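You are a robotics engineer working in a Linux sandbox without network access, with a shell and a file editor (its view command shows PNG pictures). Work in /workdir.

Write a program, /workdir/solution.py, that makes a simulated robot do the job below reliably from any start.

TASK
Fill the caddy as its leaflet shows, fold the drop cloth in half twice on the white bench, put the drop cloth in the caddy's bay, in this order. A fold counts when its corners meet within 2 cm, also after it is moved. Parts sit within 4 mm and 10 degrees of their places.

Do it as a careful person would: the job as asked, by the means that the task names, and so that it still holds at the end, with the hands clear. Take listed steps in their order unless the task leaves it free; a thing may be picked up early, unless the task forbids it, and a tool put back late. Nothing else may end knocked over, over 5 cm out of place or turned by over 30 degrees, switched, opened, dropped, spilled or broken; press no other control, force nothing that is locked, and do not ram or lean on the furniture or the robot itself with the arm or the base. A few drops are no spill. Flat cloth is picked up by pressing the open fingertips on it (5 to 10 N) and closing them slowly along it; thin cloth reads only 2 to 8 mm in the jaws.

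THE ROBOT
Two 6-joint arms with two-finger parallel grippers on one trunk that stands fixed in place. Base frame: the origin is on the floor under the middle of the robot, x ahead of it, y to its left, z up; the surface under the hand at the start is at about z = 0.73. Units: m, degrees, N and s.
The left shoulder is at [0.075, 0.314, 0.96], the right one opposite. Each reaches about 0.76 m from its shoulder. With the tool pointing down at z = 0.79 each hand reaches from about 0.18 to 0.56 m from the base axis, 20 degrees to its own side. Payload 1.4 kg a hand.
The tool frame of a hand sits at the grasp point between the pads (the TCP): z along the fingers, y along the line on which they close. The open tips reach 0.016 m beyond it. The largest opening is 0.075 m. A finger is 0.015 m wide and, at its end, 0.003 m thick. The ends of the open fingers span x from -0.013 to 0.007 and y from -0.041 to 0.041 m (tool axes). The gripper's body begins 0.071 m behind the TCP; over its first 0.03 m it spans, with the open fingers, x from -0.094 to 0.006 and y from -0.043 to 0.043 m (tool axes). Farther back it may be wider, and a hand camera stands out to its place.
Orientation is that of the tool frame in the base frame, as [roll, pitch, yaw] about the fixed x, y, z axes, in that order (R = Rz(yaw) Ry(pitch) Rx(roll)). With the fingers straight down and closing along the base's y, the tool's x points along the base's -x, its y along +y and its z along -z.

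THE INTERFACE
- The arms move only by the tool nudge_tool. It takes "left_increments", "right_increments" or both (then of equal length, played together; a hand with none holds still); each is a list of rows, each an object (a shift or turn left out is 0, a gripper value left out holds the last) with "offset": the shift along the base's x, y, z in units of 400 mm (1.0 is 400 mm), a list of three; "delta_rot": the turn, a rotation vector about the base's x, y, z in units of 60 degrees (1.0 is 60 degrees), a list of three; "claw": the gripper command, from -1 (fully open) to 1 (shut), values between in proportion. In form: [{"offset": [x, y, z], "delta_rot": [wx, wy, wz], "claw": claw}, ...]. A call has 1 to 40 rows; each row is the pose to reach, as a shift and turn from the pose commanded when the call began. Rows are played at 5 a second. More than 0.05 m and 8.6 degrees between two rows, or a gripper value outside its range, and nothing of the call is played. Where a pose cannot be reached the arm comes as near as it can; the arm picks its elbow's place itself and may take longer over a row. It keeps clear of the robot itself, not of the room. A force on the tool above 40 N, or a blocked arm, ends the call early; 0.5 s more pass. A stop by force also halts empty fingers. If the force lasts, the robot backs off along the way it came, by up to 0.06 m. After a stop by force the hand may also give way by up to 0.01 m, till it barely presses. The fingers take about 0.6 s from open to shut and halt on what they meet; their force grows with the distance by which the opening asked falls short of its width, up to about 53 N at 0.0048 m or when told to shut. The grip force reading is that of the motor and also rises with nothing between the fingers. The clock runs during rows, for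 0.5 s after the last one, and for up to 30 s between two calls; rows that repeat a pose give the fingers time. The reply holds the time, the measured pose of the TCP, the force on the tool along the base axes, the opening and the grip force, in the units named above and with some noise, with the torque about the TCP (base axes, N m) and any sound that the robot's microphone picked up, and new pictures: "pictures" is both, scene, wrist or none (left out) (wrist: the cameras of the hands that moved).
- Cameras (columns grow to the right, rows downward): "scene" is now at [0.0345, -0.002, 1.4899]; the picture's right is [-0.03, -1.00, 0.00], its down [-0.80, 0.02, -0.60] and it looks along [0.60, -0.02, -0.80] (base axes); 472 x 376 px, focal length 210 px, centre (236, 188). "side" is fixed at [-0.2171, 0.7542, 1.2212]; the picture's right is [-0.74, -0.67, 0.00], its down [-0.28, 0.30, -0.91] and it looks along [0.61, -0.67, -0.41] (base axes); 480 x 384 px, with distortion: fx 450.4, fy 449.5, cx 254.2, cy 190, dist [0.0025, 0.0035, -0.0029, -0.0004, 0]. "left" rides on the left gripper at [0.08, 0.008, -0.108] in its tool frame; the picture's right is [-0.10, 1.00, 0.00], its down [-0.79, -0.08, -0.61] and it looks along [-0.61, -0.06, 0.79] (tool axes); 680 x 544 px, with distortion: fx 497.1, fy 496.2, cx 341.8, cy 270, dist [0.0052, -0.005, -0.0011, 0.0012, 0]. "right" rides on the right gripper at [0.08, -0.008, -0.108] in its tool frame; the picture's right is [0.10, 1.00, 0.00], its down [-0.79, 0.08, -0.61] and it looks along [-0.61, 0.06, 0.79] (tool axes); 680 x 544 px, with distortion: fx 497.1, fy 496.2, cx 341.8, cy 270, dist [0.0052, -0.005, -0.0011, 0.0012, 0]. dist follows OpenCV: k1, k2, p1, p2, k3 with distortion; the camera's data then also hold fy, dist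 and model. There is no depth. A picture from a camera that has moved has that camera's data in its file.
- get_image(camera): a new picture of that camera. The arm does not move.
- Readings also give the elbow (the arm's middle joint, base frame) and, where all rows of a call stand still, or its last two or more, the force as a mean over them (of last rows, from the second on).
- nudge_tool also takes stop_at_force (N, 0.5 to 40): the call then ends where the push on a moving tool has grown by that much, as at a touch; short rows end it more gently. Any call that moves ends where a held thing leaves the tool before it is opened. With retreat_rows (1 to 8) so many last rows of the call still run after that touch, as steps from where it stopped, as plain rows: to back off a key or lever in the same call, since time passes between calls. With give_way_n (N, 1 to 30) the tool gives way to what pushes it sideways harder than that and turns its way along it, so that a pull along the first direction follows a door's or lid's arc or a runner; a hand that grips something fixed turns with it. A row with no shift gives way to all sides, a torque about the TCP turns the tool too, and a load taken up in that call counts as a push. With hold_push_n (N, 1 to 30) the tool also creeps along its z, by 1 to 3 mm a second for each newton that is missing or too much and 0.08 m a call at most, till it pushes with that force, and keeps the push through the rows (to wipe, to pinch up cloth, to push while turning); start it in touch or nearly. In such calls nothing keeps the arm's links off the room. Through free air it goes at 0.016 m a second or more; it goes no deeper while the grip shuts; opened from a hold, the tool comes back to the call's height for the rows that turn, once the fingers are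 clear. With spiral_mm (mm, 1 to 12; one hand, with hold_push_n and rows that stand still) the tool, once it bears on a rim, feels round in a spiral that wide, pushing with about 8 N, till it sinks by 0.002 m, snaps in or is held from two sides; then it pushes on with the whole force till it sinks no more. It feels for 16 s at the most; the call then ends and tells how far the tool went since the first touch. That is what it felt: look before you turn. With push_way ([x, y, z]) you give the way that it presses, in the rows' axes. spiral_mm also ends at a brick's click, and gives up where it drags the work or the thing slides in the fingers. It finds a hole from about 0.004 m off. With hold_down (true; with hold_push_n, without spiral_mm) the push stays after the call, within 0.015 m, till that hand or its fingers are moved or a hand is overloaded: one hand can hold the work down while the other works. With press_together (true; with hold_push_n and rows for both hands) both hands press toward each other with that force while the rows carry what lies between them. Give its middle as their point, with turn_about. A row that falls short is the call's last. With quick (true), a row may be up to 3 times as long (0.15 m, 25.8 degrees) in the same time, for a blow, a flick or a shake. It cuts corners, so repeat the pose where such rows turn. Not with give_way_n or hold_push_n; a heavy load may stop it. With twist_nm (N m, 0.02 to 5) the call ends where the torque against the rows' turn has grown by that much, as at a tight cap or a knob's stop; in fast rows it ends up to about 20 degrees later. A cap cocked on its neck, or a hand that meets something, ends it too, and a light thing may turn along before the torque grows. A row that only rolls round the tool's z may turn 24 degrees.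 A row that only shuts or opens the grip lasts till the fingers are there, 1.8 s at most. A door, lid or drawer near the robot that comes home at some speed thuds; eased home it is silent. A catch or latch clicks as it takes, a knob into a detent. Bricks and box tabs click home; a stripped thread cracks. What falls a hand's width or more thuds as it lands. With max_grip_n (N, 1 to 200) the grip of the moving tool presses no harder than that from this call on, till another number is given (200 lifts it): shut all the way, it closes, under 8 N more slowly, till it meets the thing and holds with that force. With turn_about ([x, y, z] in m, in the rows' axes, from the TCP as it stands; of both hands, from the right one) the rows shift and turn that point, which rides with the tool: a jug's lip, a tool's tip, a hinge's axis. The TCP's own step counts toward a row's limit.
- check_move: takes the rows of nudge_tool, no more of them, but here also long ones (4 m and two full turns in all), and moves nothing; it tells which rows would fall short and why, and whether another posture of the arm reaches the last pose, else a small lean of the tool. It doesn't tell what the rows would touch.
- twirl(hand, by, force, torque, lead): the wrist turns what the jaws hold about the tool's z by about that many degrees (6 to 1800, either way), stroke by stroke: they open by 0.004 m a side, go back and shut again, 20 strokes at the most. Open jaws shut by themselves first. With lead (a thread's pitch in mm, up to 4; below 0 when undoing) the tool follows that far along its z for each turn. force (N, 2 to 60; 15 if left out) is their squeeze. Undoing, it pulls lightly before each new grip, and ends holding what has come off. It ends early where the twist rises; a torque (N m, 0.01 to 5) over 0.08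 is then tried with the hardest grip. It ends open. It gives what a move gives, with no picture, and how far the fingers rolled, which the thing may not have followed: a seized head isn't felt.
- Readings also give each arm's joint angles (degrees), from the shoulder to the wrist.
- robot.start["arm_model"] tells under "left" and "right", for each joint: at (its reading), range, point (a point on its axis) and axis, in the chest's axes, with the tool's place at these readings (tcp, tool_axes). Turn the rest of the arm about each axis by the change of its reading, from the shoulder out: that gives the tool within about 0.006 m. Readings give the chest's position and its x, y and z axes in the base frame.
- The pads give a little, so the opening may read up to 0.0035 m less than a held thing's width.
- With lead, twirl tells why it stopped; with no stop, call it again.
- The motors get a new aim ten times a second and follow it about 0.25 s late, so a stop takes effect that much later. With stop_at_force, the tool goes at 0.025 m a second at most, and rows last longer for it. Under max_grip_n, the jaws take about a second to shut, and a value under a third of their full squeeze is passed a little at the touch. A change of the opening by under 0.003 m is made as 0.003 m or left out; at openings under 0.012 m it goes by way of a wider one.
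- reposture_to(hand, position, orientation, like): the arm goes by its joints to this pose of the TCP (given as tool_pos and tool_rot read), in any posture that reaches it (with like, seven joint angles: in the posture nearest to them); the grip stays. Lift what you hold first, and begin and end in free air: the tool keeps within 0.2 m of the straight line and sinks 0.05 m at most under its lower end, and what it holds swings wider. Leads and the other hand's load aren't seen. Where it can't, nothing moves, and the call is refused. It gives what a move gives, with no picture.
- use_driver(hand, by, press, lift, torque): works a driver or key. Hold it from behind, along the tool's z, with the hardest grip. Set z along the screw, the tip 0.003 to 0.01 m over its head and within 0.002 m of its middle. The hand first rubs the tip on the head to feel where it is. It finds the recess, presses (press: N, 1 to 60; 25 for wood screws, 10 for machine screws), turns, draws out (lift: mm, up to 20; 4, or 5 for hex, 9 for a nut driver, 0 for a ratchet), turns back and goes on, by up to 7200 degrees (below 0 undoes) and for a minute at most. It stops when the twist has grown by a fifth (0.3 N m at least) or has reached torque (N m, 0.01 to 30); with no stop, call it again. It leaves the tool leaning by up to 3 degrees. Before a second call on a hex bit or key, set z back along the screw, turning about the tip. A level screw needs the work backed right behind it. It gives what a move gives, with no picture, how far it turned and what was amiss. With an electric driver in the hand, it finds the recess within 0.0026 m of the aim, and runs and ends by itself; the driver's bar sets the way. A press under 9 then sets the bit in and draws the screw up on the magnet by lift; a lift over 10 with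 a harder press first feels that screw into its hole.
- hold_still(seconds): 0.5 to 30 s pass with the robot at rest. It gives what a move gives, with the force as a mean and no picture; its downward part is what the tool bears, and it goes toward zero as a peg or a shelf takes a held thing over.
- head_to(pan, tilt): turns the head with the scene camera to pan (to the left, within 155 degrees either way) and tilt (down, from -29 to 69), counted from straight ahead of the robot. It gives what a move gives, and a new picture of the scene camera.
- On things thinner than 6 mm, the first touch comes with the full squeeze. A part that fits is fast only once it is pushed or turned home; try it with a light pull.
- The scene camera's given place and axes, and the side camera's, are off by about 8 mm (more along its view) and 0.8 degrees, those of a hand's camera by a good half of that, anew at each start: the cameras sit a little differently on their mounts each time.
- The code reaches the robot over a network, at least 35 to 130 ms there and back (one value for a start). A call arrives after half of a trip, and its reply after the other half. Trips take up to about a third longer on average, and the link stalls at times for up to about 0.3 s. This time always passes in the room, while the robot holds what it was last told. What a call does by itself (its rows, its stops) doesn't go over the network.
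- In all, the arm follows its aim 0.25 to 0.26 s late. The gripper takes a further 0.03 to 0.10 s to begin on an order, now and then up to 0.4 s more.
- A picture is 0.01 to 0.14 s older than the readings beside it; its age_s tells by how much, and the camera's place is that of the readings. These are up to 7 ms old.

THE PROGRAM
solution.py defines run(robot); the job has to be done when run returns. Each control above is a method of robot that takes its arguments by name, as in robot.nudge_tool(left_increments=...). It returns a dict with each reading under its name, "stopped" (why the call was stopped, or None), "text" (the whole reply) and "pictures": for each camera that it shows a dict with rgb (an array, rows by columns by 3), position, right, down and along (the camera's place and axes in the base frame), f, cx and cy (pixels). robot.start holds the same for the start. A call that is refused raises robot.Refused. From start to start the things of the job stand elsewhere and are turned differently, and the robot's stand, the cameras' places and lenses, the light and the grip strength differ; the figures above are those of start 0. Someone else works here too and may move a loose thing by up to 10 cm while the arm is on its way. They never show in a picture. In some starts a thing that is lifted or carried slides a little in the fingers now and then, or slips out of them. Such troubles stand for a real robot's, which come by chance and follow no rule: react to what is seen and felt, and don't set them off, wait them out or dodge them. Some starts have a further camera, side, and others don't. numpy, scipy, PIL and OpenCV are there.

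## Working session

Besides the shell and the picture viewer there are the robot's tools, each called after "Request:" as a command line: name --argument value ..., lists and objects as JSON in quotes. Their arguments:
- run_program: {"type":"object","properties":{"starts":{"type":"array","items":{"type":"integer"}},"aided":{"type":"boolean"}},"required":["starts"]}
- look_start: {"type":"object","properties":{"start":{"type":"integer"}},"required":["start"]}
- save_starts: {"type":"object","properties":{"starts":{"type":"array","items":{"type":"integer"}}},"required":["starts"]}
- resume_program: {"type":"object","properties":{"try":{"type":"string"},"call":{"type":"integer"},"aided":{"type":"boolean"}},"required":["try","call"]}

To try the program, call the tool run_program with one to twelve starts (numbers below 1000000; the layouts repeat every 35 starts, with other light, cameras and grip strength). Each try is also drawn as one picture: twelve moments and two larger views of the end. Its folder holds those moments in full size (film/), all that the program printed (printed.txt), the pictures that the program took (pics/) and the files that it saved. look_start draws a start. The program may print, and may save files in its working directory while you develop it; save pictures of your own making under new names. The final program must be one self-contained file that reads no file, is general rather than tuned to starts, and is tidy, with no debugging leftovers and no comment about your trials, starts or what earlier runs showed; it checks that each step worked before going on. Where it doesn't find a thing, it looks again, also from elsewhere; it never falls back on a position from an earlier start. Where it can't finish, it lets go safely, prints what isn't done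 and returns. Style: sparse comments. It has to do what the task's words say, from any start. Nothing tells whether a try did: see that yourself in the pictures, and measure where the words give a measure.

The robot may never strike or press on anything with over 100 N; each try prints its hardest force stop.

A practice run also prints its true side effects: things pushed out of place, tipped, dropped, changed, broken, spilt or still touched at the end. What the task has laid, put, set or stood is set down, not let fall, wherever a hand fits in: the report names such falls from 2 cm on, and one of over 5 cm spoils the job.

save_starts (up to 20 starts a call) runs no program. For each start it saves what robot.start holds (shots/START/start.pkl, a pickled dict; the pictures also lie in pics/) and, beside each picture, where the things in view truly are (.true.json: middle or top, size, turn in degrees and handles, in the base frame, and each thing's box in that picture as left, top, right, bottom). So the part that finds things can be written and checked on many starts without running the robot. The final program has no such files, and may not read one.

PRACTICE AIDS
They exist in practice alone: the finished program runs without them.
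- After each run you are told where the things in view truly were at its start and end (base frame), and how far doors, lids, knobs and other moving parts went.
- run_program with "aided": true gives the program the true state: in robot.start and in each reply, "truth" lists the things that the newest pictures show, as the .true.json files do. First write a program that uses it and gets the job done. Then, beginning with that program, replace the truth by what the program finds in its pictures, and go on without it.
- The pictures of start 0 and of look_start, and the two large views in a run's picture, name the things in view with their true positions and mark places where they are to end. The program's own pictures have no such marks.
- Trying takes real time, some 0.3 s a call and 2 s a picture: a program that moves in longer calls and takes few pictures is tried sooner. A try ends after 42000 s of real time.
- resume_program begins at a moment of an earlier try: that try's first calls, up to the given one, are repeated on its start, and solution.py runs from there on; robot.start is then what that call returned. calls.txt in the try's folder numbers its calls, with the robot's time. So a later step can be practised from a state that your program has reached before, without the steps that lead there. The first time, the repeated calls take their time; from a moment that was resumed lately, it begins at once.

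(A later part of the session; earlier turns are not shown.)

Request:
run_program --starts '[1,2,3,5,7,8,12,13,15,16]' --aided true

```text
start 1: the program ran to its end; ended at 145 s after 72 calls; force stops 0; side effects: none; picture: runs/022_start1/film.png
truly, at the start (base frame, m): paint caddy middle [0.388, -0.405, 0.748], turned -81.0 degrees; red paint pot middle [0.282, 0.275, 0.764], turned -7.0 degrees; yellow paint pot middle [0.55, 0.272, 0.745], turned 87.0 degrees; green paint pot middle [0.23, 0.196, 0.764], turned 110.0 degrees; blue paint pot middle [0.359, 0.35, 0.752], turned -53.0 degrees; black paint pot middle [0.302, 0.342, 0.752], turned 129.0 degrees; stencil brush middle [0.475, 0.298, 0.791], turned -90.0 degrees; stencil brush middle [0.475, 0.246, 0.791], turned -90.0 degrees; stencil brush middle [0.475, 0.194, 0.791], turned -90.0 degrees; drop cloth middle [0.395, -0.02, 0.731], its own corners [[0.195, 0.127, 0.731], [0.197, -0.168, 0.731], [0.593, -0.166, 0.731], [0.593, 0.125, 0.731]], 99% lying open; white bench top [0.495, -0.27, 0.73], turned -90.0 degrees; caddy's bay top [0.442, -0.397, 0.736], turned -81.0 degrees; brown project board middle [0.37, 0.245, 0.745], turned -90.0 degrees; paint caddy leaflet middle [0.714, -0.039, 0.863], turned -90.0 degrees
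truly, at the end (base frame, m): paint caddy middle [0.388, -0.405, 0.748], turned -81.0 degrees; red paint pot middle [0.282, 0.275, 0.764], turned -7.0 degrees; yellow paint pot middle [0.55, 0.272, 0.745], turned 87.0 degrees; green paint pot middle [0.23, 0.196, 0.764], turned 110.0 degrees; blue paint pot middle [0.359, 0.35, 0.752], turned -53.0 degrees; black paint pot middle [0.302, 0.342, 0.752], turned 129.0 degrees; stencil brush middle [0.475, 0.298, 0.791], turned -90.0 degrees; stencil brush middle [0.475, 0.246, 0.791], turned -90.0 degrees; stencil brush middle [0.475, 0.194, 0.791], turned -90.0 degrees; drop cloth middle [0.402, 0.056, 0.741], its own corners [[0.452, 0.167, 0.753], [0.306, -0.044, 0.734], [0.294, -0.025, 0.731], [0.32, -0.03, 0.742]], 26% lying open; white bench top [0.495, -0.27, 0.73], turned -90.0 degrees; brown project board middle [0.37, 0.245, 0.745], turned -90.0 degrees; paint caddy leaflet middle [0.714, -0.039, 0.863], turned -90.0 degrees; tile collage leaflet middle [0.564, 0.03, 0.508], turned -90.0 degrees
ERR

start 2: the program ran to its end; ended at 155 s after 75 calls; force stops 0; side effects: none; picture: runs/022_start2/film.png
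truly, at the start (base frame, m): paint caddy middle [0.532, -0.352, 0.748], turned -73.0 degrees; red paint pot middle [0.638, 0.333, 0.745], turned 95.0 degrees; yellow paint pot middle [0.51, 0.31, 0.764], turned 71.0 degrees; green paint pot middle [0.354, 0.388, 0.745], turned 7.0 degrees; blue paint pot middle [0.295, 0.261, 0.752], turned -104.0 degrees; white paint pot middle [0.542, 0.205, 0.752], turned -159.0 degrees; black paint pot middle [0.552, 0.422, 0.752], turned 22.0 degrees; stencil brush middle [0.557, 0.351, 0.791], turned -84.0 degrees; stencil brush middle [0.563, 0.3, 0.791], turned -84.0 degrees; stencil brush middle [0.568, 0.248, 0.791], turned -84.0 degrees; drop cloth middle [0.445, 0.03, 0.731], its own corners [[0.245, 0.177, 0.731], [0.247, -0.118, 0.731], [0.643, -0.116, 0.731], [0.643, 0.175, 0.731]], 99% lying open; white bench top [0.545, -0.22, 0.73], turned -90.0 degrees; caddy's bay top [0.585, -0.336, 0.736], turned -73.0 degrees; brown project board middle [0.459, 0.288, 0.745], turned -84.0 degrees
truly, at the end (base frame, m): paint caddy middle [0.532, -0.352, 0.748], turned -73.0 degrees; red paint pot middle [0.638, 0.333, 0.745], turned 95.0 degrees; yellow paint pot middle [0.51, 0.31, 0.764], turned 71.0 degrees; green paint pot middle [0.354, 0.388, 0.745], turned 7.0 degrees; blue paint pot middle [0.295, 0.261, 0.752], turned -104.0 degrees; white paint pot middle [0.542, 0.205, 0.752], turned -159.0 degrees; black paint pot middle [0.552, 0.422, 0.752], turned 22.0 degrees; stencil brush middle [0.558, 0.352, 0.791], turned -84.0 degrees; stencil brush middle [0.563, 0.3, 0.791], turned -84.0 degrees; stencil brush middle [0.568, 0.248, 0.791], turned -84.0 degrees; drop cloth middle [0.393, 0.088, 0.745], its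 own corners [[0.493, 0.122, 0.75], [0.289, 0.0, 0.731], [0.268, 0.028, 0.731], [0.31, 0.015, 0.734]], 25% lying open; white bench top [0.545, -0.22, 0.73], turned -90.0 degrees; caddy's bay top [0.585, -0.336, 0.736], turned -73.0 degrees; brown project board middle [0.459, 0.289, 0.745], turned -84.0 degrees; paint caddy leaflet middle [0.76, 0.082, 0.863], turned -90.0 degrees
ERR

start 3: the program ran to its end; ended at 89 s after 44 calls; force stops 0; side effects: none; picture: runs/022_start3/film.png
truly, at the start (base frame, m): paint caddy middle [0.483, -0.323, 0.748], turned 82.0 degrees; red paint pot middle [0.518, 0.361, 0.752], turned 51.0 degrees; yellow paint pot middle [0.646, 0.196, 0.752], turned -145.0 degrees; green paint pot middle [0.62, 0.272, 0.752], turned 55.0 degrees; blue paint pot middle [0.488, 0.179, 0.764], turned -91.0 degrees; white paint pot middle [0.393, 0.356, 0.745], turned 176.0 degrees; black paint pot middle [0.305, 0.362, 0.752], turned -56.0 degrees; stencil brush middle [0.543, 0.273, 0.791], turned -94.0 degrees; stencil brush middle [0.539, 0.221, 0.791], turned -94.0 degrees; stencil brush middle [0.535, 0.169, 0.791], turned -94.0 degrees; drop cloth middle [0.495, -0.02, 0.731], its own corners [[0.295, 0.127, 0.731], [0.297, -0.168, 0.731], [0.693, -0.166, 0.731], [0.693, 0.125, 0.731]], 99% lying open; white bench top [0.595, -0.27, 0.73], turned -90.0 degrees; caddy's bay top [0.428, -0.316, 0.736], turned 82.0 degrees; brown project board middle [0.434, 0.229, 0.745], turned -94.0 degrees
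truly, at the end (base frame, m): paint caddy middle [0.483, -0.323, 0.748], turned 82.0 degrees; red paint pot middle [0.518, 0.361, 0.752], turned 51.0 degrees; yellow paint pot middle [0.646, 0.196, 0.752], turned -145.0 degrees; green paint pot middle [0.62, 0.272, 0.752], turned 55.0 degrees; blue paint pot middle [0.451, 0.262, 0.764], turned -89.0 degrees; white paint pot middle [0.393, 0.356, 0.745], turned 176.0 degrees; black paint pot middle [0.305, 0.362, 0.752], turned -56.0 degrees; stencil brush middle [0.543, 0.274, 0.791], turned -95.0 degrees; stencil brush middle [0.539, 0.222, 0.791], turned -95.0 degrees; stencil brush middle [0.535, 0.17, 0.791], turned -95.0 degrees; drop cloth middle [0.384, 0.078, 0.739], its own corners [[0.355, -0.024, 0.744], [0.315, -0.047, 0.735], [0.354, 0.03, 0.731], [0.37, 0.174, 0.75]], 30% lying open; brown project board middle [0.434, 0.23, 0.745], turned -95.0 degrees; paint caddy leaflet middle [0.819, 0.039, 0.863], turned -90.0 degrees; tile collage leaflet middle [0.664, 0.03, 0.508], turned -90.0 degrees
ERR

start 5: the program ran to its end; ended at 150 s after 74 calls; force stops 0; side effects: none; picture: runs/022_start5/film.png
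truly, at the start (base frame, m): paint caddy middle [0.509, -0.343, 0.748], turned 167.0 degrees; red paint pot middle [0.387, 0.524, 0.752], turned 116.0 degrees; yellow paint pot middle [0.31, 0.499, 0.752], turned -164.0 degrees; green paint pot middle [0.612, 0.471, 0.745], turned -72.0 degrees; blue paint pot middle [0.448, 0.435, 0.764], turned 38.0 degrees; white paint pot middle [0.331, 0.28, 0.753], turned -127.0 degrees; black paint pot middle [0.325, 0.405, 0.764], turned 84.0 degrees; stencil brush middle [0.535, 0.432, 0.791], turned -87.0 degrees; stencil brush middle [0.538, 0.38, 0.791], turned -87.0 degrees; stencil brush middle [0.541, 0.328, 0.791], turned -87.0 degrees; drop cloth middle [0.445, 0.13, 0.731], its own corners [[0.245, 0.277, 0.731], [0.247, -0.018, 0.731], [0.643, -0.016, 0.731], [0.643, 0.275, 0.731]], 99% lying open; white bench top [0.545, -0.12, 0.73], turned -90.0 degrees; brown project board middle [0.433, 0.375, 0.745], turned -87.0 degrees
truly, at the end (base frame, m): paint caddy middle [0.509, -0.343, 0.748], turned 167.0 degrees; red paint pot middle [0.387, 0.524, 0.752], turned 116.0 degrees; yellow paint pot middle [0.31, 0.499, 0.752], turned -164.0 degrees; green paint pot middle [0.612, 0.471, 0.745], turned -72.0 degrees; blue paint pot middle [0.448, 0.436, 0.764], turned 37.0 degrees; white paint pot middle [0.392, 0.284, 0.752], turned -63.0 degrees; black paint pot middle [0.326, 0.406, 0.764], turned 84.0 degrees; stencil brush middle [0.536, 0.432, 0.791], turned -87.0 degrees; stencil brush middle [0.538, 0.38, 0.791], turned -87.0 degrees; stencil brush middle [0.54, 0.328, 0.791], turned -87.0 degrees; drop cloth middle [0.37, 0.138, 0.742], its own corners [[0.391, 0.23, 0.763], [0.26, 0.059, 0.731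], [0.245, 0.1, 0.731], [0.27, 0.078, 0.734]], 26% lying open; white bench top [0.545, -0.12, 0.73], turned -90.0 degrees; caddy's bay top [0.497, -0.396, 0.736], turned 167.0 degrees; brown project board middle [0.433, 0.376, 0.745], turned -87.0 degrees
ERR

start 7: the program ran to its end; ended at 81 s after 42 calls; force stops 0; side effects: none; picture: runs/022_start7/film.png
truly, at the start (base frame, m): paint caddy middle [0.419, -0.316, 0.748], turned -94.0 degrees; red paint pot middle [0.333, 0.286, 0.764], turned 71.0 degrees; yellow paint pot middle [0.566, 0.276, 0.752], turned 147.0 degrees; green paint pot middle [0.38, 0.372, 0.752], turned 52.0 degrees; blue paint pot middle [0.483, 0.399, 0.752], turned -45.0 degrees; white paint pot middle [0.235, 0.415, 0.752], turned -143.0 degrees; black paint pot middle [0.268, 0.224, 0.764], turned -127.0 degrees; stencil brush middle [0.469, 0.334, 0.791], turned -85.0 degrees; stencil brush middle [0.474, 0.283, 0.791], turned -85.0 degrees; stencil brush middle [0.479, 0.231, 0.791], turned -85.0 degrees; drop cloth middle [0.431, 0.046, 0.732], its own corners [[0.24, 0.199, 0.75], [0.226, -0.092, 0.731], [0.623, -0.109, 0.731], [0.635, 0.181, 0.731]], 100% lying open; white bench top [0.545, -0.22, 0.73], turned -90.0 degrees; caddy's bay top [0.474, -0.319, 0.736], turned -94.0 degrees; brown project board middle [0.369, 0.273, 0.745], turned -85.0 degrees
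truly, at the end (base frame, m): paint caddy middle [0.419, -0.316, 0.748], turned -94.0 degrees; red paint pot middle [0.331, 0.298, 0.764], turned 70.0 degrees; yellow paint pot middle [0.566, 0.276, 0.752], turned 147.0 degrees; green paint pot middle [0.38, 0.377, 0.752], turned 53.0 degrees; blue paint pot middle [0.483, 0.399, 0.752], turned -45.0 degrees; white paint pot middle [0.235, 0.415, 0.752], turned -143.0 degrees; black paint pot middle [0.265, 0.237, 0.764], turned -127.0 degrees; stencil brush middle [0.468, 0.346, 0.791], turned -86.0 degrees; stencil brush middle [0.472, 0.294, 0.791], turned -85.0 degrees; stencil brush middle [0.479, 0.246, 0.791], turned -89.0 degrees; drop cloth middle [0.388, 0.117, 0.739], its own corners [[0.33, 0.024, 0.739], [0.319, -0.015, 0.732], [0.35, 0.091, 0.731], [0.374, 0.248, 0.745]], 34% lying open; brown project board middle [0.367, 0.286, 0.745], turned -86.0 degrees; paint caddy leaflet middle [0.763, 0.074, 0.863], turned -93.0 degrees; tile collage leaflet middle [0.614, 0.08, 0.508], turned -90.0 degrees
ERR

start 8: the program ran to its end; ended at 152 s after 74 calls; force stops 1, the hardest at 40 N; side effects: none; picture: runs/022_start8/film.png
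truly, at the start (base frame, m): paint caddy middle [0.437, -0.273, 0.748], turned -94.0 degrees; red paint pot middle [0.31, 0.425, 0.752], turned -180.0 degrees; yellow paint pot middle [0.407, 0.43, 0.752], turned 80.0 degrees; green paint pot middle [0.593, 0.278, 0.745], turned -83.0 degrees; blue paint pot middle [0.293, 0.256, 0.764], turned 173.0 degrees; white paint pot middle [0.55, 0.4, 0.752], turned -136.0 degrees; black paint pot middle [0.21, 0.289, 0.752], turned -1.0 degrees; stencil brush middle [0.515, 0.341, 0.791], turned -84.0 degrees; stencil brush middle [0.521, 0.29, 0.791], turned -84.0 degrees; stencil brush middle [0.526, 0.238, 0.791], turned -84.0 degrees; drop cloth middle [0.445, 0.049, 0.731], its own corners [[0.236, 0.182, 0.731], [0.257, -0.112, 0.731], [0.653, -0.083, 0.731], [0.632, 0.206, 0.731]], 100% lying open; caddy's bay top [0.492, -0.277, 0.736], turned -94.0 degrees; brown project board middle [0.416, 0.279, 0.745], turned -84.0 degrees
truly, at the end (base frame, m): paint caddy middle [0.437, -0.273, 0.748], turned -94.0 degrees; red paint pot middle [0.31, 0.425, 0.752], turned -180.0 degrees; yellow paint pot middle [0.407, 0.43, 0.752], turned 80.0 degrees; green paint pot middle [0.593, 0.278, 0.745], turned -83.0 degrees; blue paint pot middle [0.293, 0.256, 0.764], turned 173.0 degrees; white paint pot middle [0.55, 0.4, 0.752], turned -136.0 degrees; black paint pot middle [0.21, 0.289, 0.752], turned -1.0 degrees; stencil brush middle [0.515, 0.341, 0.791], turned -84.0 degrees; stencil brush middle [0.521, 0.29, 0.791], turned -84.0 degrees; stencil brush middle [0.526, 0.238, 0.791], turned -84.0 degrees; drop cloth middle [0.381, 0.081, 0.746], its own corners [[0.404, 0.125, 0.735], [0.299, -0.022, 0.731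], [0.288, 0.157, 0.743], [0.291, 0.13, 0.732]], 27% lying open; white bench top [0.545, -0.22, 0.73], turned -90.0 degrees; brown project board middle [0.416, 0.279, 0.745], turned -84.0 degrees; paint caddy leaflet middle [0.773, 0.022, 0.863], turned -89.0 degrees
ERR

start 12: the program ran to its end; ended at 149 s after 75 calls; force stops 0; side effects: none; picture: runs/022_start12/film.png
truly, at the start (base frame, m): paint caddy middle [0.463, -0.342, 0.748], turned -95.0 degrees; red paint pot middle [0.3, 0.4, 0.752], turned 131.0 degrees; yellow paint pot middle [0.246, 0.281, 0.764], turned 99.0 degrees; green paint pot middle [0.268, 0.222, 0.764], turned -112.0 degrees; blue paint pot middle [0.575, 0.367, 0.752], turned 54.0 degrees; white paint pot middle [0.485, 0.413, 0.752], turned -81.0 degrees; black paint pot middle [0.553, 0.236, 0.752], turned -104.0 degrees; stencil brush middle [0.487, 0.341, 0.791], turned -87.0 degrees; stencil brush middle [0.49, 0.289, 0.791], turned -87.0 degrees; stencil brush middle [0.493, 0.237, 0.791], turned -87.0 degrees; drop cloth middle [0.445, 0.03, 0.731], its own corners [[0.245, 0.177, 0.731], [0.247, -0.118, 0.731], [0.643, -0.116, 0.731], [0.643, 0.175, 0.731]], 99% lying open; white bench top [0.545, -0.22, 0.73], turned -90.0 degrees; caddy's bay top [0.518, -0.347, 0.736], turned -95.0 degrees; brown project board middle [0.385, 0.283, 0.745], turned -87.0 degrees
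truly, at the end (base frame, m): paint caddy middle [0.463, -0.342, 0.748], turned -95.0 degrees; red paint pot middle [0.3, 0.4, 0.752], turned 131.0 degrees; yellow paint pot middle [0.246, 0.281, 0.764], turned 99.0 degrees; green paint pot middle [0.268, 0.222, 0.764], turned -112.0 degrees; blue paint pot middle [0.575, 0.367, 0.752], turned 54.0 degrees; white paint pot middle [0.485, 0.413, 0.752], turned -81.0 degrees; black paint pot middle [0.553, 0.236, 0.752], turned -104.0 degrees; stencil brush middle [0.487, 0.341, 0.791], turned -87.0 degrees; stencil brush middle [0.49, 0.289, 0.791], turned -87.0 degrees; stencil brush middle [0.493, 0.237, 0.791], turned -86.0 degrees; drop cloth middle [0.404, 0.111, 0.746], its own corners [[0.296, -0.004, 0.731], [0.483, 0.16, 0.731], [0.368, 0.02, 0.731], [0.358, 0.019, 0.731]], 25% lying open; white bench top [0.545, -0.22, 0.73], turned -90.0 degrees; brown project board middle [0.385, 0.283, 0.745], turned -87.0 degrees; paint caddy leaflet middle [0.771, 0.034, 0.863], turned -90.0 degrees; tile collage leaflet middle [0.614, 0.08, 0.508], turned -90.0 degrees
ERR

start 13: the program ran to its end; ended at 72 s after 36 calls; force stops 0; side effects: drop cloth is still touched; picture: runs/022_start13/film.png
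truly, at the start (base frame, m): paint caddy middle [0.467, -0.285, 0.748], turned -172.0 degrees; red paint pot middle [0.314, 0.478, 0.752], turned 119.0 degrees; yellow paint pot middle [0.387, 0.371, 0.764], turned -169.0 degrees; green paint pot middle [0.574, 0.453, 0.752], turned -55.0 degrees; blue paint pot middle [0.566, 0.374, 0.752], turned -176.0 degrees; white paint pot middle [0.475, 0.53, 0.752], turned -91.0 degrees; black paint pot middle [0.427, 0.317, 0.764], turned -116.0 degrees; stencil brush middle [0.486, 0.424, 0.791], turned -94.0 degrees; stencil brush middle [0.483, 0.372, 0.791], turned -94.0 degrees; stencil brush middle [0.479, 0.32, 0.791], turned -94.0 degrees; drop cloth middle [0.445, 0.13, 0.731], its own corners [[0.245, 0.277, 0.731], [0.247, -0.018, 0.731], [0.643, -0.016, 0.731], [0.643, 0.275, 0.731]], 99% lying open; white bench top [0.545, -0.12, 0.73], turned -90.0 degrees; caddy's bay top [0.474, -0.34, 0.736], turned -172.0 degrees; brown project board middle [0.378, 0.38, 0.745], turned -94.0 degrees
truly, at the end (base frame, m): paint caddy middle [0.467, -0.285, 0.748], turned -172.0 degrees; red paint pot middle [0.314, 0.478, 0.752], turned 119.0 degrees; yellow paint pot middle [0.387, 0.371, 0.764], turned -169.0 degrees; green paint pot middle [0.574, 0.453, 0.752], turned -55.0 degrees; blue paint pot middle [0.566, 0.374, 0.752], turned -176.0 degrees; white paint pot middle [0.475, 0.53, 0.752], turned -91.0 degrees; black paint pot middle [0.427, 0.317, 0.764], turned -116.0 degrees; stencil brush middle [0.486, 0.424, 0.791], turned -94.0 degrees; stencil brush middle [0.483, 0.372, 0.791], turned -94.0 degrees; stencil brush middle [0.479, 0.32, 0.791], turned -94.0 degrees; drop cloth middle [0.405, 0.169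, 0.747], its own corners [[0.422, 0.042, 0.812], [0.315, 0.054, 0.731], [0.35, 0.133, 0.731], [0.404, 0.302, 0.732]], 34% lying open; caddy's bay top [0.474, -0.34, 0.736], turned -172.0 degrees; brown project board middle [0.378, 0.38, 0.745], turned -94.0 degrees; paint caddy leaflet middle [0.769, 0.144, 0.863], turned -89.0 degrees
ERR

start 15: the program ran to its end; ended at 224 s after 103 calls; force stops 0; side effects: none; picture: runs/022_start15/film.png
truly, at the start (base frame, m): paint caddy middle [0.398, -0.405, 0.748], turned 14.0 degrees; red paint pot middle [0.582, 0.341, 0.745], turned 93.0 degrees; yellow paint pot middle [0.458, 0.252, 0.764], turned 102.0 degrees; green paint pot middle [0.354, 0.42, 0.752], turned -46.0 degrees; blue paint pot middle [0.591, 0.286, 0.752], turned 74.0 degrees; white paint pot middle [0.467, 0.431, 0.752], turned -70.0 degrees; black paint pot middle [0.412, 0.223, 0.764], turned -72.0 degrees; stencil brush middle [0.497, 0.347, 0.791], turned -85.0 degrees; stencil brush middle [0.502, 0.295, 0.791], turned -85.0 degrees; stencil brush middle [0.506, 0.243, 0.791], turned -85.0 degrees; drop cloth middle [0.445, 0.03, 0.731], its own corners [[0.245, 0.177, 0.731], [0.247, -0.118, 0.731], [0.643, -0.116, 0.731], [0.643, 0.175, 0.731]], 99% lying open; white bench top [0.545, -0.22, 0.73], turned -90.0 degrees; caddy's bay top [0.385, -0.351, 0.736], turned 14.0 degrees; brown project board middle [0.397, 0.286, 0.745], turned -85.0 degrees
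truly, at the end (base frame, m): paint caddy middle [0.398, -0.405, 0.748], turned 14.0 degrees; red paint pot middle [0.582, 0.341, 0.745], turned 93.0 degrees; yellow paint pot middle [0.458, 0.252, 0.764], turned 102.0 degrees; green paint pot middle [0.354, 0.42, 0.752], turned -46.0 degrees; blue paint pot middle [0.591, 0.286, 0.752], turned 74.0 degrees; white paint pot middle [0.467, 0.431, 0.752], turned -70.0 degrees; black paint pot middle [0.413, 0.227, 0.764], turned -73.0 degrees; stencil brush middle [0.497, 0.347, 0.791], turned -85.0 degrees; stencil brush middle [0.502, 0.295, 0.791], turned -85.0 degrees; stencil brush middle [0.506, 0.243, 0.791], turned -85.0 degrees; drop cloth middle [0.408, 0.093, 0.747], its own corners [[0.301, 0.022, 0.754], [0.458, 0.134, 0.731], [0.456, 0.062, 0.731], [0.314, 0.015, 0.731]], 25% lying open; white bench top [0.545, -0.22, 0.73], turned -90.0 degrees; brown project board middle [0.397, 0.286, 0.745], turned -85.0 degrees
ERR

start 16: the program ran to its end; ended at 90 s after 43 calls; force stops 0; side effects: none; picture: runs/022_start16/film.png
truly, at the start (base frame, m): paint caddy middle [0.483, -0.393, 0.748], turned 79.0 degrees; red paint pot middle [0.581, 0.352, 0.752], turned 19.0 degrees; yellow paint pot middle [0.272, 0.334, 0.752], turned 32.0 degrees; green paint pot middle [0.412, 0.368, 0.752], turned 144.0 degrees; blue paint pot middle [0.596, 0.193, 0.752], turned -18.0 degrees; white paint pot middle [0.401, 0.254, 0.764], turned 37.0 degrees; black paint pot middle [0.237, 0.202, 0.764], turned -17.0 degrees; stencil brush middle [0.474, 0.279, 0.791], turned -95.0 degrees; stencil brush middle [0.47, 0.227, 0.791], turned -95.0 degrees; stencil brush middle [0.466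, 0.176, 0.791], turned -95.0 degrees; drop cloth middle [0.445, -0.02, 0.731], its own corners [[0.245, 0.127, 0.731], [0.247, -0.168, 0.731], [0.643, -0.166, 0.731], [0.643, 0.125, 0.731]], 99% lying open; white bench top [0.545, -0.27, 0.73], turned -90.0 degrees; caddy's bay top [0.429, -0.383, 0.736], turned 79.0 degrees; brown project board middle [0.365, 0.236, 0.745], turned -95.0 degrees
truly, at the end (base frame, m): paint caddy middle [0.483, -0.393, 0.748], turned 79.0 degrees; red paint pot middle [0.581, 0.352, 0.752], turned 19.0 degrees; yellow paint pot middle [0.272, 0.334, 0.752], turned 32.0 degrees; green paint pot middle [0.412, 0.368, 0.752], turned 144.0 degrees; blue paint pot middle [0.596, 0.193, 0.752], turned -18.0 degrees; white paint pot middle [0.401, 0.254, 0.764], turned 37.0 degrees; black paint pot middle [0.237, 0.202, 0.764], turned -17.0 degrees; stencil brush middle [0.474, 0.279, 0.791], turned -95.0 degrees; stencil brush middle [0.469, 0.227, 0.791], turned -95.0 degrees; stencil brush middle [0.471, 0.18, 0.791], turned -106.0 degrees; drop cloth middle [0.388, 0.069, 0.74], its own corners [[0.317, -0.001, 0.74], [0.326, -0.079, 0.731], [0.348, 0.065, 0.731], [0.386, 0.191, 0.75]], 34% lying open; white bench top [0.545, -0.27, 0.73], turned -90.0 degrees; caddy's bay top [0.429, -0.383, 0.736], turned 79.0 degrees; brown project board middle [0.365, 0.236, 0.745], turned -95.0 degrees; paint caddy leaflet middle [0.765, 0.046, 0.863], turned -85.0 degrees; tile collage leaflet middle [0.614, 0.03, 0.508], turned -90.0 degrees
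ERR
```

```bash
cd /workdir; for s in 1 2 3 5 7 8 12 13 15 16; do echo "=== $s"; grep -E ">>|Error|Trouble" runs/022_start$s/log.txt | cut -c1-260; done
```

```text
=== 1
   >> FOLD1 [[-1,-3],[-1,-4]] K1 from left tip [[-5,-184],[-4,-182]]
   >> hem right (0.042, 0.003, 5) w 0.0042 slope 3 slid 4 [[-3,-9,4],[244,-3,1],[245,1,0],[-2,-7,0]]
   >> S 5 [[-15,5,295],[-3,-12,45],[-5,5,27],[-15,10,292]] w 0.0038 0.0022
   >> S 11 [[109,5,78],[12,-6,1],[-9,11,1],[110,10,74]] w 0.0038 0.0022
   >> S 13 [[48,8,27],[11,-8,1],[-11,8,1],[47,13,22]] w 0.0038 0.0022
   >> FOLD2 (25, 0.022) 31 [[6,2,6],[2,-12,-3],[-20,4,-3],[11,6,0]] z 1
   >> hem left (0.035, 0.005, 6) w 0.0032 slope 5 slid 11 [[110,41,0],[119,51,-5],[139,34,-5],[109,37,-2]]
   >> lifted (0.035, 0.065, 0.3) inset 45 w 0.0029 [[8,2,22],[-3,-8,2],[-24,3,1],[3,4,13]]
   >> traced (0.02, 0.028) lean 54 [[12,18,-30],[9,-15,-27],[21,-15,-21],[-7,-9,-14]]
   >> HELD 27 w 0.0032 [[-2,15,-27],[6,-2,-29],[19,5,-24],[-8,1,-18]]
   >> hang 240 [[30,47,-167],[-13,-20,60],[-22,-10,55],[5,-17,53]] z 52
   >> laid 237 [[107,136,-3],[-40,-50,2],[-45,-36,3],[-22,-50,-4]] z 28
   >> REL lean 45 got 45 257 [[113,147,13],[-39,-60,-6],[-50,-41,-9],[-24,-46,2]] z 1
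   >> change [[107,145],[-41,-48],[-31,-44],[-36,-52]] mean [35,57]
    if spread(c) > 55: raise Trouble('too bad')
<run_path>.Trouble: too bad
=== 2
   >> FOLD1 [[-2,-2],[-3,-7]] K1 from left tip [[-12,-185],[-10,-183]]
   >> hem right (0.052, 0.003, 5) w 0.0031 slope 3 slid 3 [[-3,-10,8],[233,-17,1],[234,-10,0],[-2,-10,0]]
   >> S 5 [[-17,3,287],[0,0,29],[1,24,12],[-16,4,279]] w 0.0031 0.0022
   >> S 11 [[116,5,77],[6,5,1],[2,25,1],[115,6,69]] w 0.0031 0.0022
   >> S 13 [[61,20,27],[9,3,1],[1,23,1],[58,22,19]] w 0.0031 0.0022
   >> FOLD2 (25, 0.022) 31 [[9,3,1],[-6,-12,-1],[-17,7,-1],[14,2,1]] z 1
   >> hem left (0.06, 0.005, 6) w 0.0106 slope 5 slid 13 [[83,18,-2],[97,31,-4],[128,8,-4],[78,17,-2]]
   >> lifted (0.06, 0.05, 0.3) inset 20 w 0.0104 [[-9,8,14],[-25,-1,4],[-55,20,1],[-7,12,15]]
   >> traced (0.02, 0.028) lean 56 [[28,25,-17],[23,-21,-35],[54,-29,-23],[-2,-7,-18]]
   >> HELD 46 w 0.0031 [[7,14,-26],[22,-3,-35],[49,-5,-28],[5,1,-21]]
   >> hang 209 [[25,78,-126],[-7,-32,49],[-31,-20,38],[14,-26,40]] z 103
   >> laid 231 [[146,69,-9],[-49,-26,11],[-69,-14,-1],[-28,-29,0]] z 26
   >> REL lean 25 got 29 245 [[155,76,14],[-52,-40,-5],[-72,-11,-5],[-31,-25,-2]] z 1
   >> change [[146,73],[-46,-27],[-56,-18],[-45,-28]] mean [25,41]
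    if spread(c) > 55: raise Trouble('too bad')
<run_path>.Trouble: too bad
=== 3
   >> FOLD1 [[-2,-6],[-2,-9]] K1 from left tip [[-11,-185],[-9,-180]]
   >> hem right (0.042, 0.004, 4) w 0.0023 slope 4 slid 4 [[-1,-8,-3],[244,-8,-3],[247,0,-2],[0,1,-4]]
   >> S 5 [[-18,8,287],[-21,27,23],[48,99,2],[-42,207,109]] w 0.0021 0.0021
   >> S 11 [[110,4,69],[2,27,5],[48,100,1],[86,241,22]] w 0.0021 0.0021
   >> S 13 [[70,47,14],[4,25,5],[48,100,1],[66,235,19]] w 0.0021 0.0021
   >> FOLD2 (25, 0.016) 228 [[4,-57,4],[-37,-79,-5],[5,-3,-9],[27,140,10]] z 1
    if spread(c) > 55: raise Trouble('too bad')
<run_path>.Trouble: too bad
=== 5
   >> FOLD1 [[-1,-4],[0,-7]] K1 from left tip [[-5,-185],[-4,-181]]
   >> hem right (0.052, 0.004, 4) w 0.0033 slope 4 slid -1 [[-6,-9,8],[238,-7,0],[239,2,-1],[-4,-9,-1]]
   >> S 5 [[-15,2,287],[-3,1,29],[-5,25,12],[-14,4,278]] w 0.003 0.0023
   >> S 11 [[112,0,73],[2,8,1],[-21,31,1],[111,1,64]] w 0.003 0.0023
   >> S 13 [[54,31,45],[5,7,1],[-20,27,1],[51,32,36]] w 0.003 0.0023
   >> FOLD2 (25, 0.03) 40 [[7,1,1],[1,-10,-1],[-23,11,-1],[15,-2,1]] z 1
   >> hem left (0.045, 0.005, 6) w 0.0096 slope 5 slid 13 [[104,18,-2],[116,21,-5],[137,-3,-5],[103,16,-3]]
   >> lifted (0.045, 0.05, 0.2) inset 20 w 0.0092 [[-14,12,6],[-28,10,1],[-49,35,1],[-15,15,3]]
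   >> traced (0.026, 0.024) lean 57 [[21,-13,-20],[36,-26,-23],[65,-19,-8],[21,-17,-20]]
   >> HELD 39 w 0.004 [[33,-3,-25],[36,-16,-26],[63,-15,-8],[29,-1,-24]]
   >> hang 178 [[15,57,-114],[-4,-24,44],[-16,-23,20],[6,-10,51]] z 102
   >> laid 183 [[92,95,-1],[-29,-42,5],[-48,-18,-11],[-15,-35,5]] z 27
   >> REL lean 10 got 12 218 [[105,108,23],[-34,-56,-9],[-47,-14,-9],[-23,-38,-6]] z 1
   >> change [[98,107],[-36,-47],[-25,-25],[-38,-35]] mean [1,71]
    if spread(c) > 55: raise Trouble('too bad')
<run_path>.Trouble: too bad
=== 7
   >> FOLD1 [[-2,-3],[-3,-10]] K1 from left tip [[-11,-184],[-9,-181]]
   >> hem right (0.034, 0.003, 5) w 0.0045 slope 3 slid 9 [[-5,-14,5],[247,-13,-2],[249,-2,-4],[-3,-12,-4]]
   >> S 5 [[-15,2,309],[-24,12,38],[45,122,1],[-43,236,116]] w 0.0019 0.0022
   >> S 11 [[106,1,81],[9,20,2],[45,122,1],[87,261,16]] w 0.0019 0.0022
   >> S 13 [[65,40,23],[9,20,2],[45,122,1],[88,262,15]] w 0.0019 0.0022
   >> FOLD2 (25, 0.018) 269 [[-15,-63,2],[-27,-101,-5],[7,4,-6],[34,160,8]] z 1
    if spread(c) > 55: raise Trouble('too bad')
<run_path>.Trouble: too bad
=== 8
   >> FOLD1 [[0,-7],[1,-5]] K1 from left tip [[-12,-183],[-13,-175]]
   >> hem right (0.042, 0.003, 5) w 0.0039 slope 3 slid 4 [[-4,-9,6],[239,-13,-1],[241,-6,-2],[-2,-2,-1]]
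   >> S 5 [[-18,1,292],[-10,-10,37],[-10,11,19],[-18,10,286]] w 0.0039 0.0023
   >> S 11 [[108,2,79],[18,-11,1],[-8,13,1],[108,11,73]] w 0.0039 0.0023
   >> S 13 [[52,5,26],[18,-11,1],[-9,12,1],[50,14,21]] w 0.0037 0.0023
   >> FOLD2 (25, 0.022) 36 [[7,3,2],[4,-14,-1],[-23,10,-1],[12,2,2]] z 1
   >> hem left (0.06, 0.005, 6) w 0.0041 slope 4 slid 3 [[92,14,0],[97,28,-2],[120,2,-2],[90,12,0]]
   >> lifted (0.06, 0.05, 0.3) inset 25 w 0.0039 [[-10,0,18],[-14,-13,3],[-37,12,1],[-8,3,17]]
   >> traced (0.02, 0.028) lean 56 [[25,13,-33],[23,-30,-31],[51,-13,-25],[20,6,-25]]
   >> HELD 35 w 0.0018 [[13,7,-32],[19,-8,-37],[45,-4,-28],[16,5,-28]]
   >> hang 293 [[45,-42,-13],[12,-30,192],[-30,49,-85],[-26,23,-95]] z 2
   >> laid 163 [[82,19,-12],[-19,-101,33],[-33,55,-6],[-31,28,-16]] z 2
   >> REL lean 25 got 27 181 [[84,25,0],[-25,-119,-4],[-31,61,8],[-28,33,-3]] z 1
   >> change [[77,22],[-29,-104],[-8,51],[-40,31]] mean [6,119]
    if spread(c) > 55: raise Trouble('too bad')
<run_path>.Trouble: too bad
=== 12
   >> FOLD1 [[0,-2],[-1,-4]] K1 from left tip [[11,-181],[11,-179]]
   >> hem right (0.052, 0.003, 5) w 0.004 slope 3 slid -2 [[-2,-8,6],[235,8,0],[236,12,-1],[-2,-5,8]]
   >> S 5 [[-13,6,278],[-3,6,28],[-26,17,20],[-12,9,281]] w 0.0036 0.0022
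   >> S 11 [[111,4,73],[7,5,1],[-10,18,1],[112,7,75]] w 0.0036 0.0022
   >> S 13 [[57,19,34],[7,5,1],[-10,17,1],[58,22,36]] w 0.0036 0.0022
   >> FOLD2 (25, 0.022) 39 [[14,-3,11],[-4,-7,-4],[-21,4,-4],[11,7,-1]] z 1
   >> hem left (0.035, 0.005, 6) w 0.0018 slope 4 slid 3 [[114,21,9],[128,20,-4],[143,8,-4],[111,9,-1]]
   >> lifted (0.035, 0.085, 0.45) inset 20 w 0.0018 [[8,-11,19],[8,-12,1],[-15,-2,1],[17,2,8]]
   >> traced (0.026, 0.034) lean 57 [[9,-25,-11],[19,-34,-14],[41,-31,-19],[29,-23,-8]]
   >> HELD 39 w 0.0018 [[14,-2,-29],[9,-37,-15],[32,-33,-19],[31,-21,-4]]
   >> hang 287 [[-51,53,193],[81,23,-44],[-10,-43,-74],[-20,-33,-73]] z 1
   >> laid 241 [[-82,-41,22],[109,103,-7],[-9,-31,-8],[-19,-31,-8]] z 1
   >> REL lean 52 got 53 249 [[-82,-50,0],[110,108,0],[-9,-28,0],[-19,-29,0]] z 1
   >> change [[-96,-47],[114,115],[12,-32],[-30,-36]] mean [70,50]
    if spread(c) > 55: raise Trouble('too bad')
<run_path>.Trouble: too bad
=== 13
   >> FOLD1 [[-3,-3],[-3,-11]] K1 from left tip [[-9,-183],[-7,-180]]
   >> hem right (0.042, 0.004, 4) w 0.0063 slope 4 slid 2 [[-6,-14,6],[246,-14,3],[250,-3,0],[-4,-11,-2]]
   >> S 5 [[-17,1,294],[-1,12,26],[45,96,2],[-56,222,110]] w 0.0025 0.0022
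   >> S 11 [[113,3,82],[6,18,1],[44,96,1],[103,263,2]] w 0.0025 0.0022
    raise Trouble(f'the {self.name} hand cannot reach')
<run_path>.Trouble: the right hand cannot reach
=== 15
   >> FOLD1 [[0,-6],[-7,-10]] K1 from left tip [[6,-182],[6,-176]]
   >> hem right (0.052, 0.004, 4) w 0.003 slope 4 slid -2 [[-3,-8,9],[237,7,-2],[239,16,-2],[-2,-8,0]]
   >> S 5 [[-17,6,286],[-2,5,27],[-1,27,10],[-17,6,277]] w 0.003 0.0023
   >> S 11 [[115,5,76],[4,9,3],[-21,31,1],[113,5,67]] w 0.003 0.0023
   >> S 13 [[50,26,38],[5,9,3],[-20,28,1],[47,27,30]] w 0.003 0.0023
   >> FOLD2 (25, 0.03) 33 [[7,0,3],[5,-12,0],[-20,9,-2],[8,4,1]] z 1
   >> hem left (0.06, 0.005, 6) w 0.0087 slope 5 slid 11 [[87,16,4],[94,22,-2],[118,-1,-4],[88,9,-1]]
   >> lifted (0.06, 0.062, 0.5) inset 20 w 0.0084 [[-21,7,28],[-28,1,15],[-48,22,1],[-22,12,16]]
   >> traced (0.022, 0.036) lean 49 [[3,6,-18],[0,-17,-27],[23,-25,-21],[-3,-16,-30]]
   >> HELD 27 w 0.0046 [[4,1,-7],[1,-2,-27],[20,-11,-23],[-2,2,-32]]
   >> hang 28 [[5,9,-12],[5,-3,5],[-17,-4,-3],[7,-2,11]] z 256
   >> laid 27 [[9,10,-7],[2,-5,3],[-16,2,-5],[5,-8,10]] z 22
   >> REL lean 45 got 47 34 [[10,-2,13],[-1,-8,-5],[-15,11,-6],[6,-1,-2]] z 1
   >> change [[3,-2],[-6,4],[5,2],[-2,-4]] mean [-9,-11]
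   >> hem left (0.06, 0.005, 6) w 0.0046 slope 5 slid 6 [[90,27,17],[103,34,-2],[117,16,-3],[92,28,0]]
   >> lifted (0.06, 0.05, 0.3) inset 20 w 0.0046 [[-4,-7,29],[-5,-21,4],[-22,-6,1],[3,-13,18]]
   >> traced (0.02, 0.028) lean 54 [[7,6,-8],[5,-29,-13],[19,-18,4],[-10,-12,-3]]
   >> HELD 40 w 0.003 [[5,2,-10],[6,-35,-18],[18,-24,-1],[-13,-1,-9]]
   >> hang 259 [[-45,30,118],[49,14,-123],[25,-69,-110],[-29,25,116]] z 18
   >> laid 181 [[-79,-25,11],[75,67,-11],[71,-5,-11],[-67,-37,10]] z 1
   >> REL lean 25 got 29 194 [[-82,-34,17],[78,74,-6],[74,2,-6],[-69,-41,-6]] z 1
   >> change [[-92,-32],[79,82],[89,-9],[-76,-41]] mean [88,48]
    if spread(c) > 55: raise Trouble('too bad')
<run_path>.Trouble: too bad
=== 16
   >> FOLD1 [[-3,-7],[-3,-9]] K1 from left tip [[5,-184],[7,-178]]
   >> hem right (0.034, 0.003, 5) w 0.0027 slope 3 slid 3 [[-2,-12,4],[249,8,4],[254,18,2],[-2,-7,2]]
   >> S 5 [[-18,5,295],[-47,2,45],[57,125,2],[-35,230,111]] w 0.0027 0.0022
   >> S 11 [[100,1,75],[31,-18,1],[58,125,1],[97,250,20]] w 0.0027 0.0022
   >> S 13 [[78,42,29],[32,-18,1],[58,125,1],[98,251,19]] w 0.0027 0.0022
   >> FOLD2 (25, 0.018) 277 [[-28,-44,2],[-21,-123,-7],[4,21,-7],[45,146,12]] z 1
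    if spread(c) > 55: raise Trouble('too bad')
<run_path>.Trouble: too bad
```

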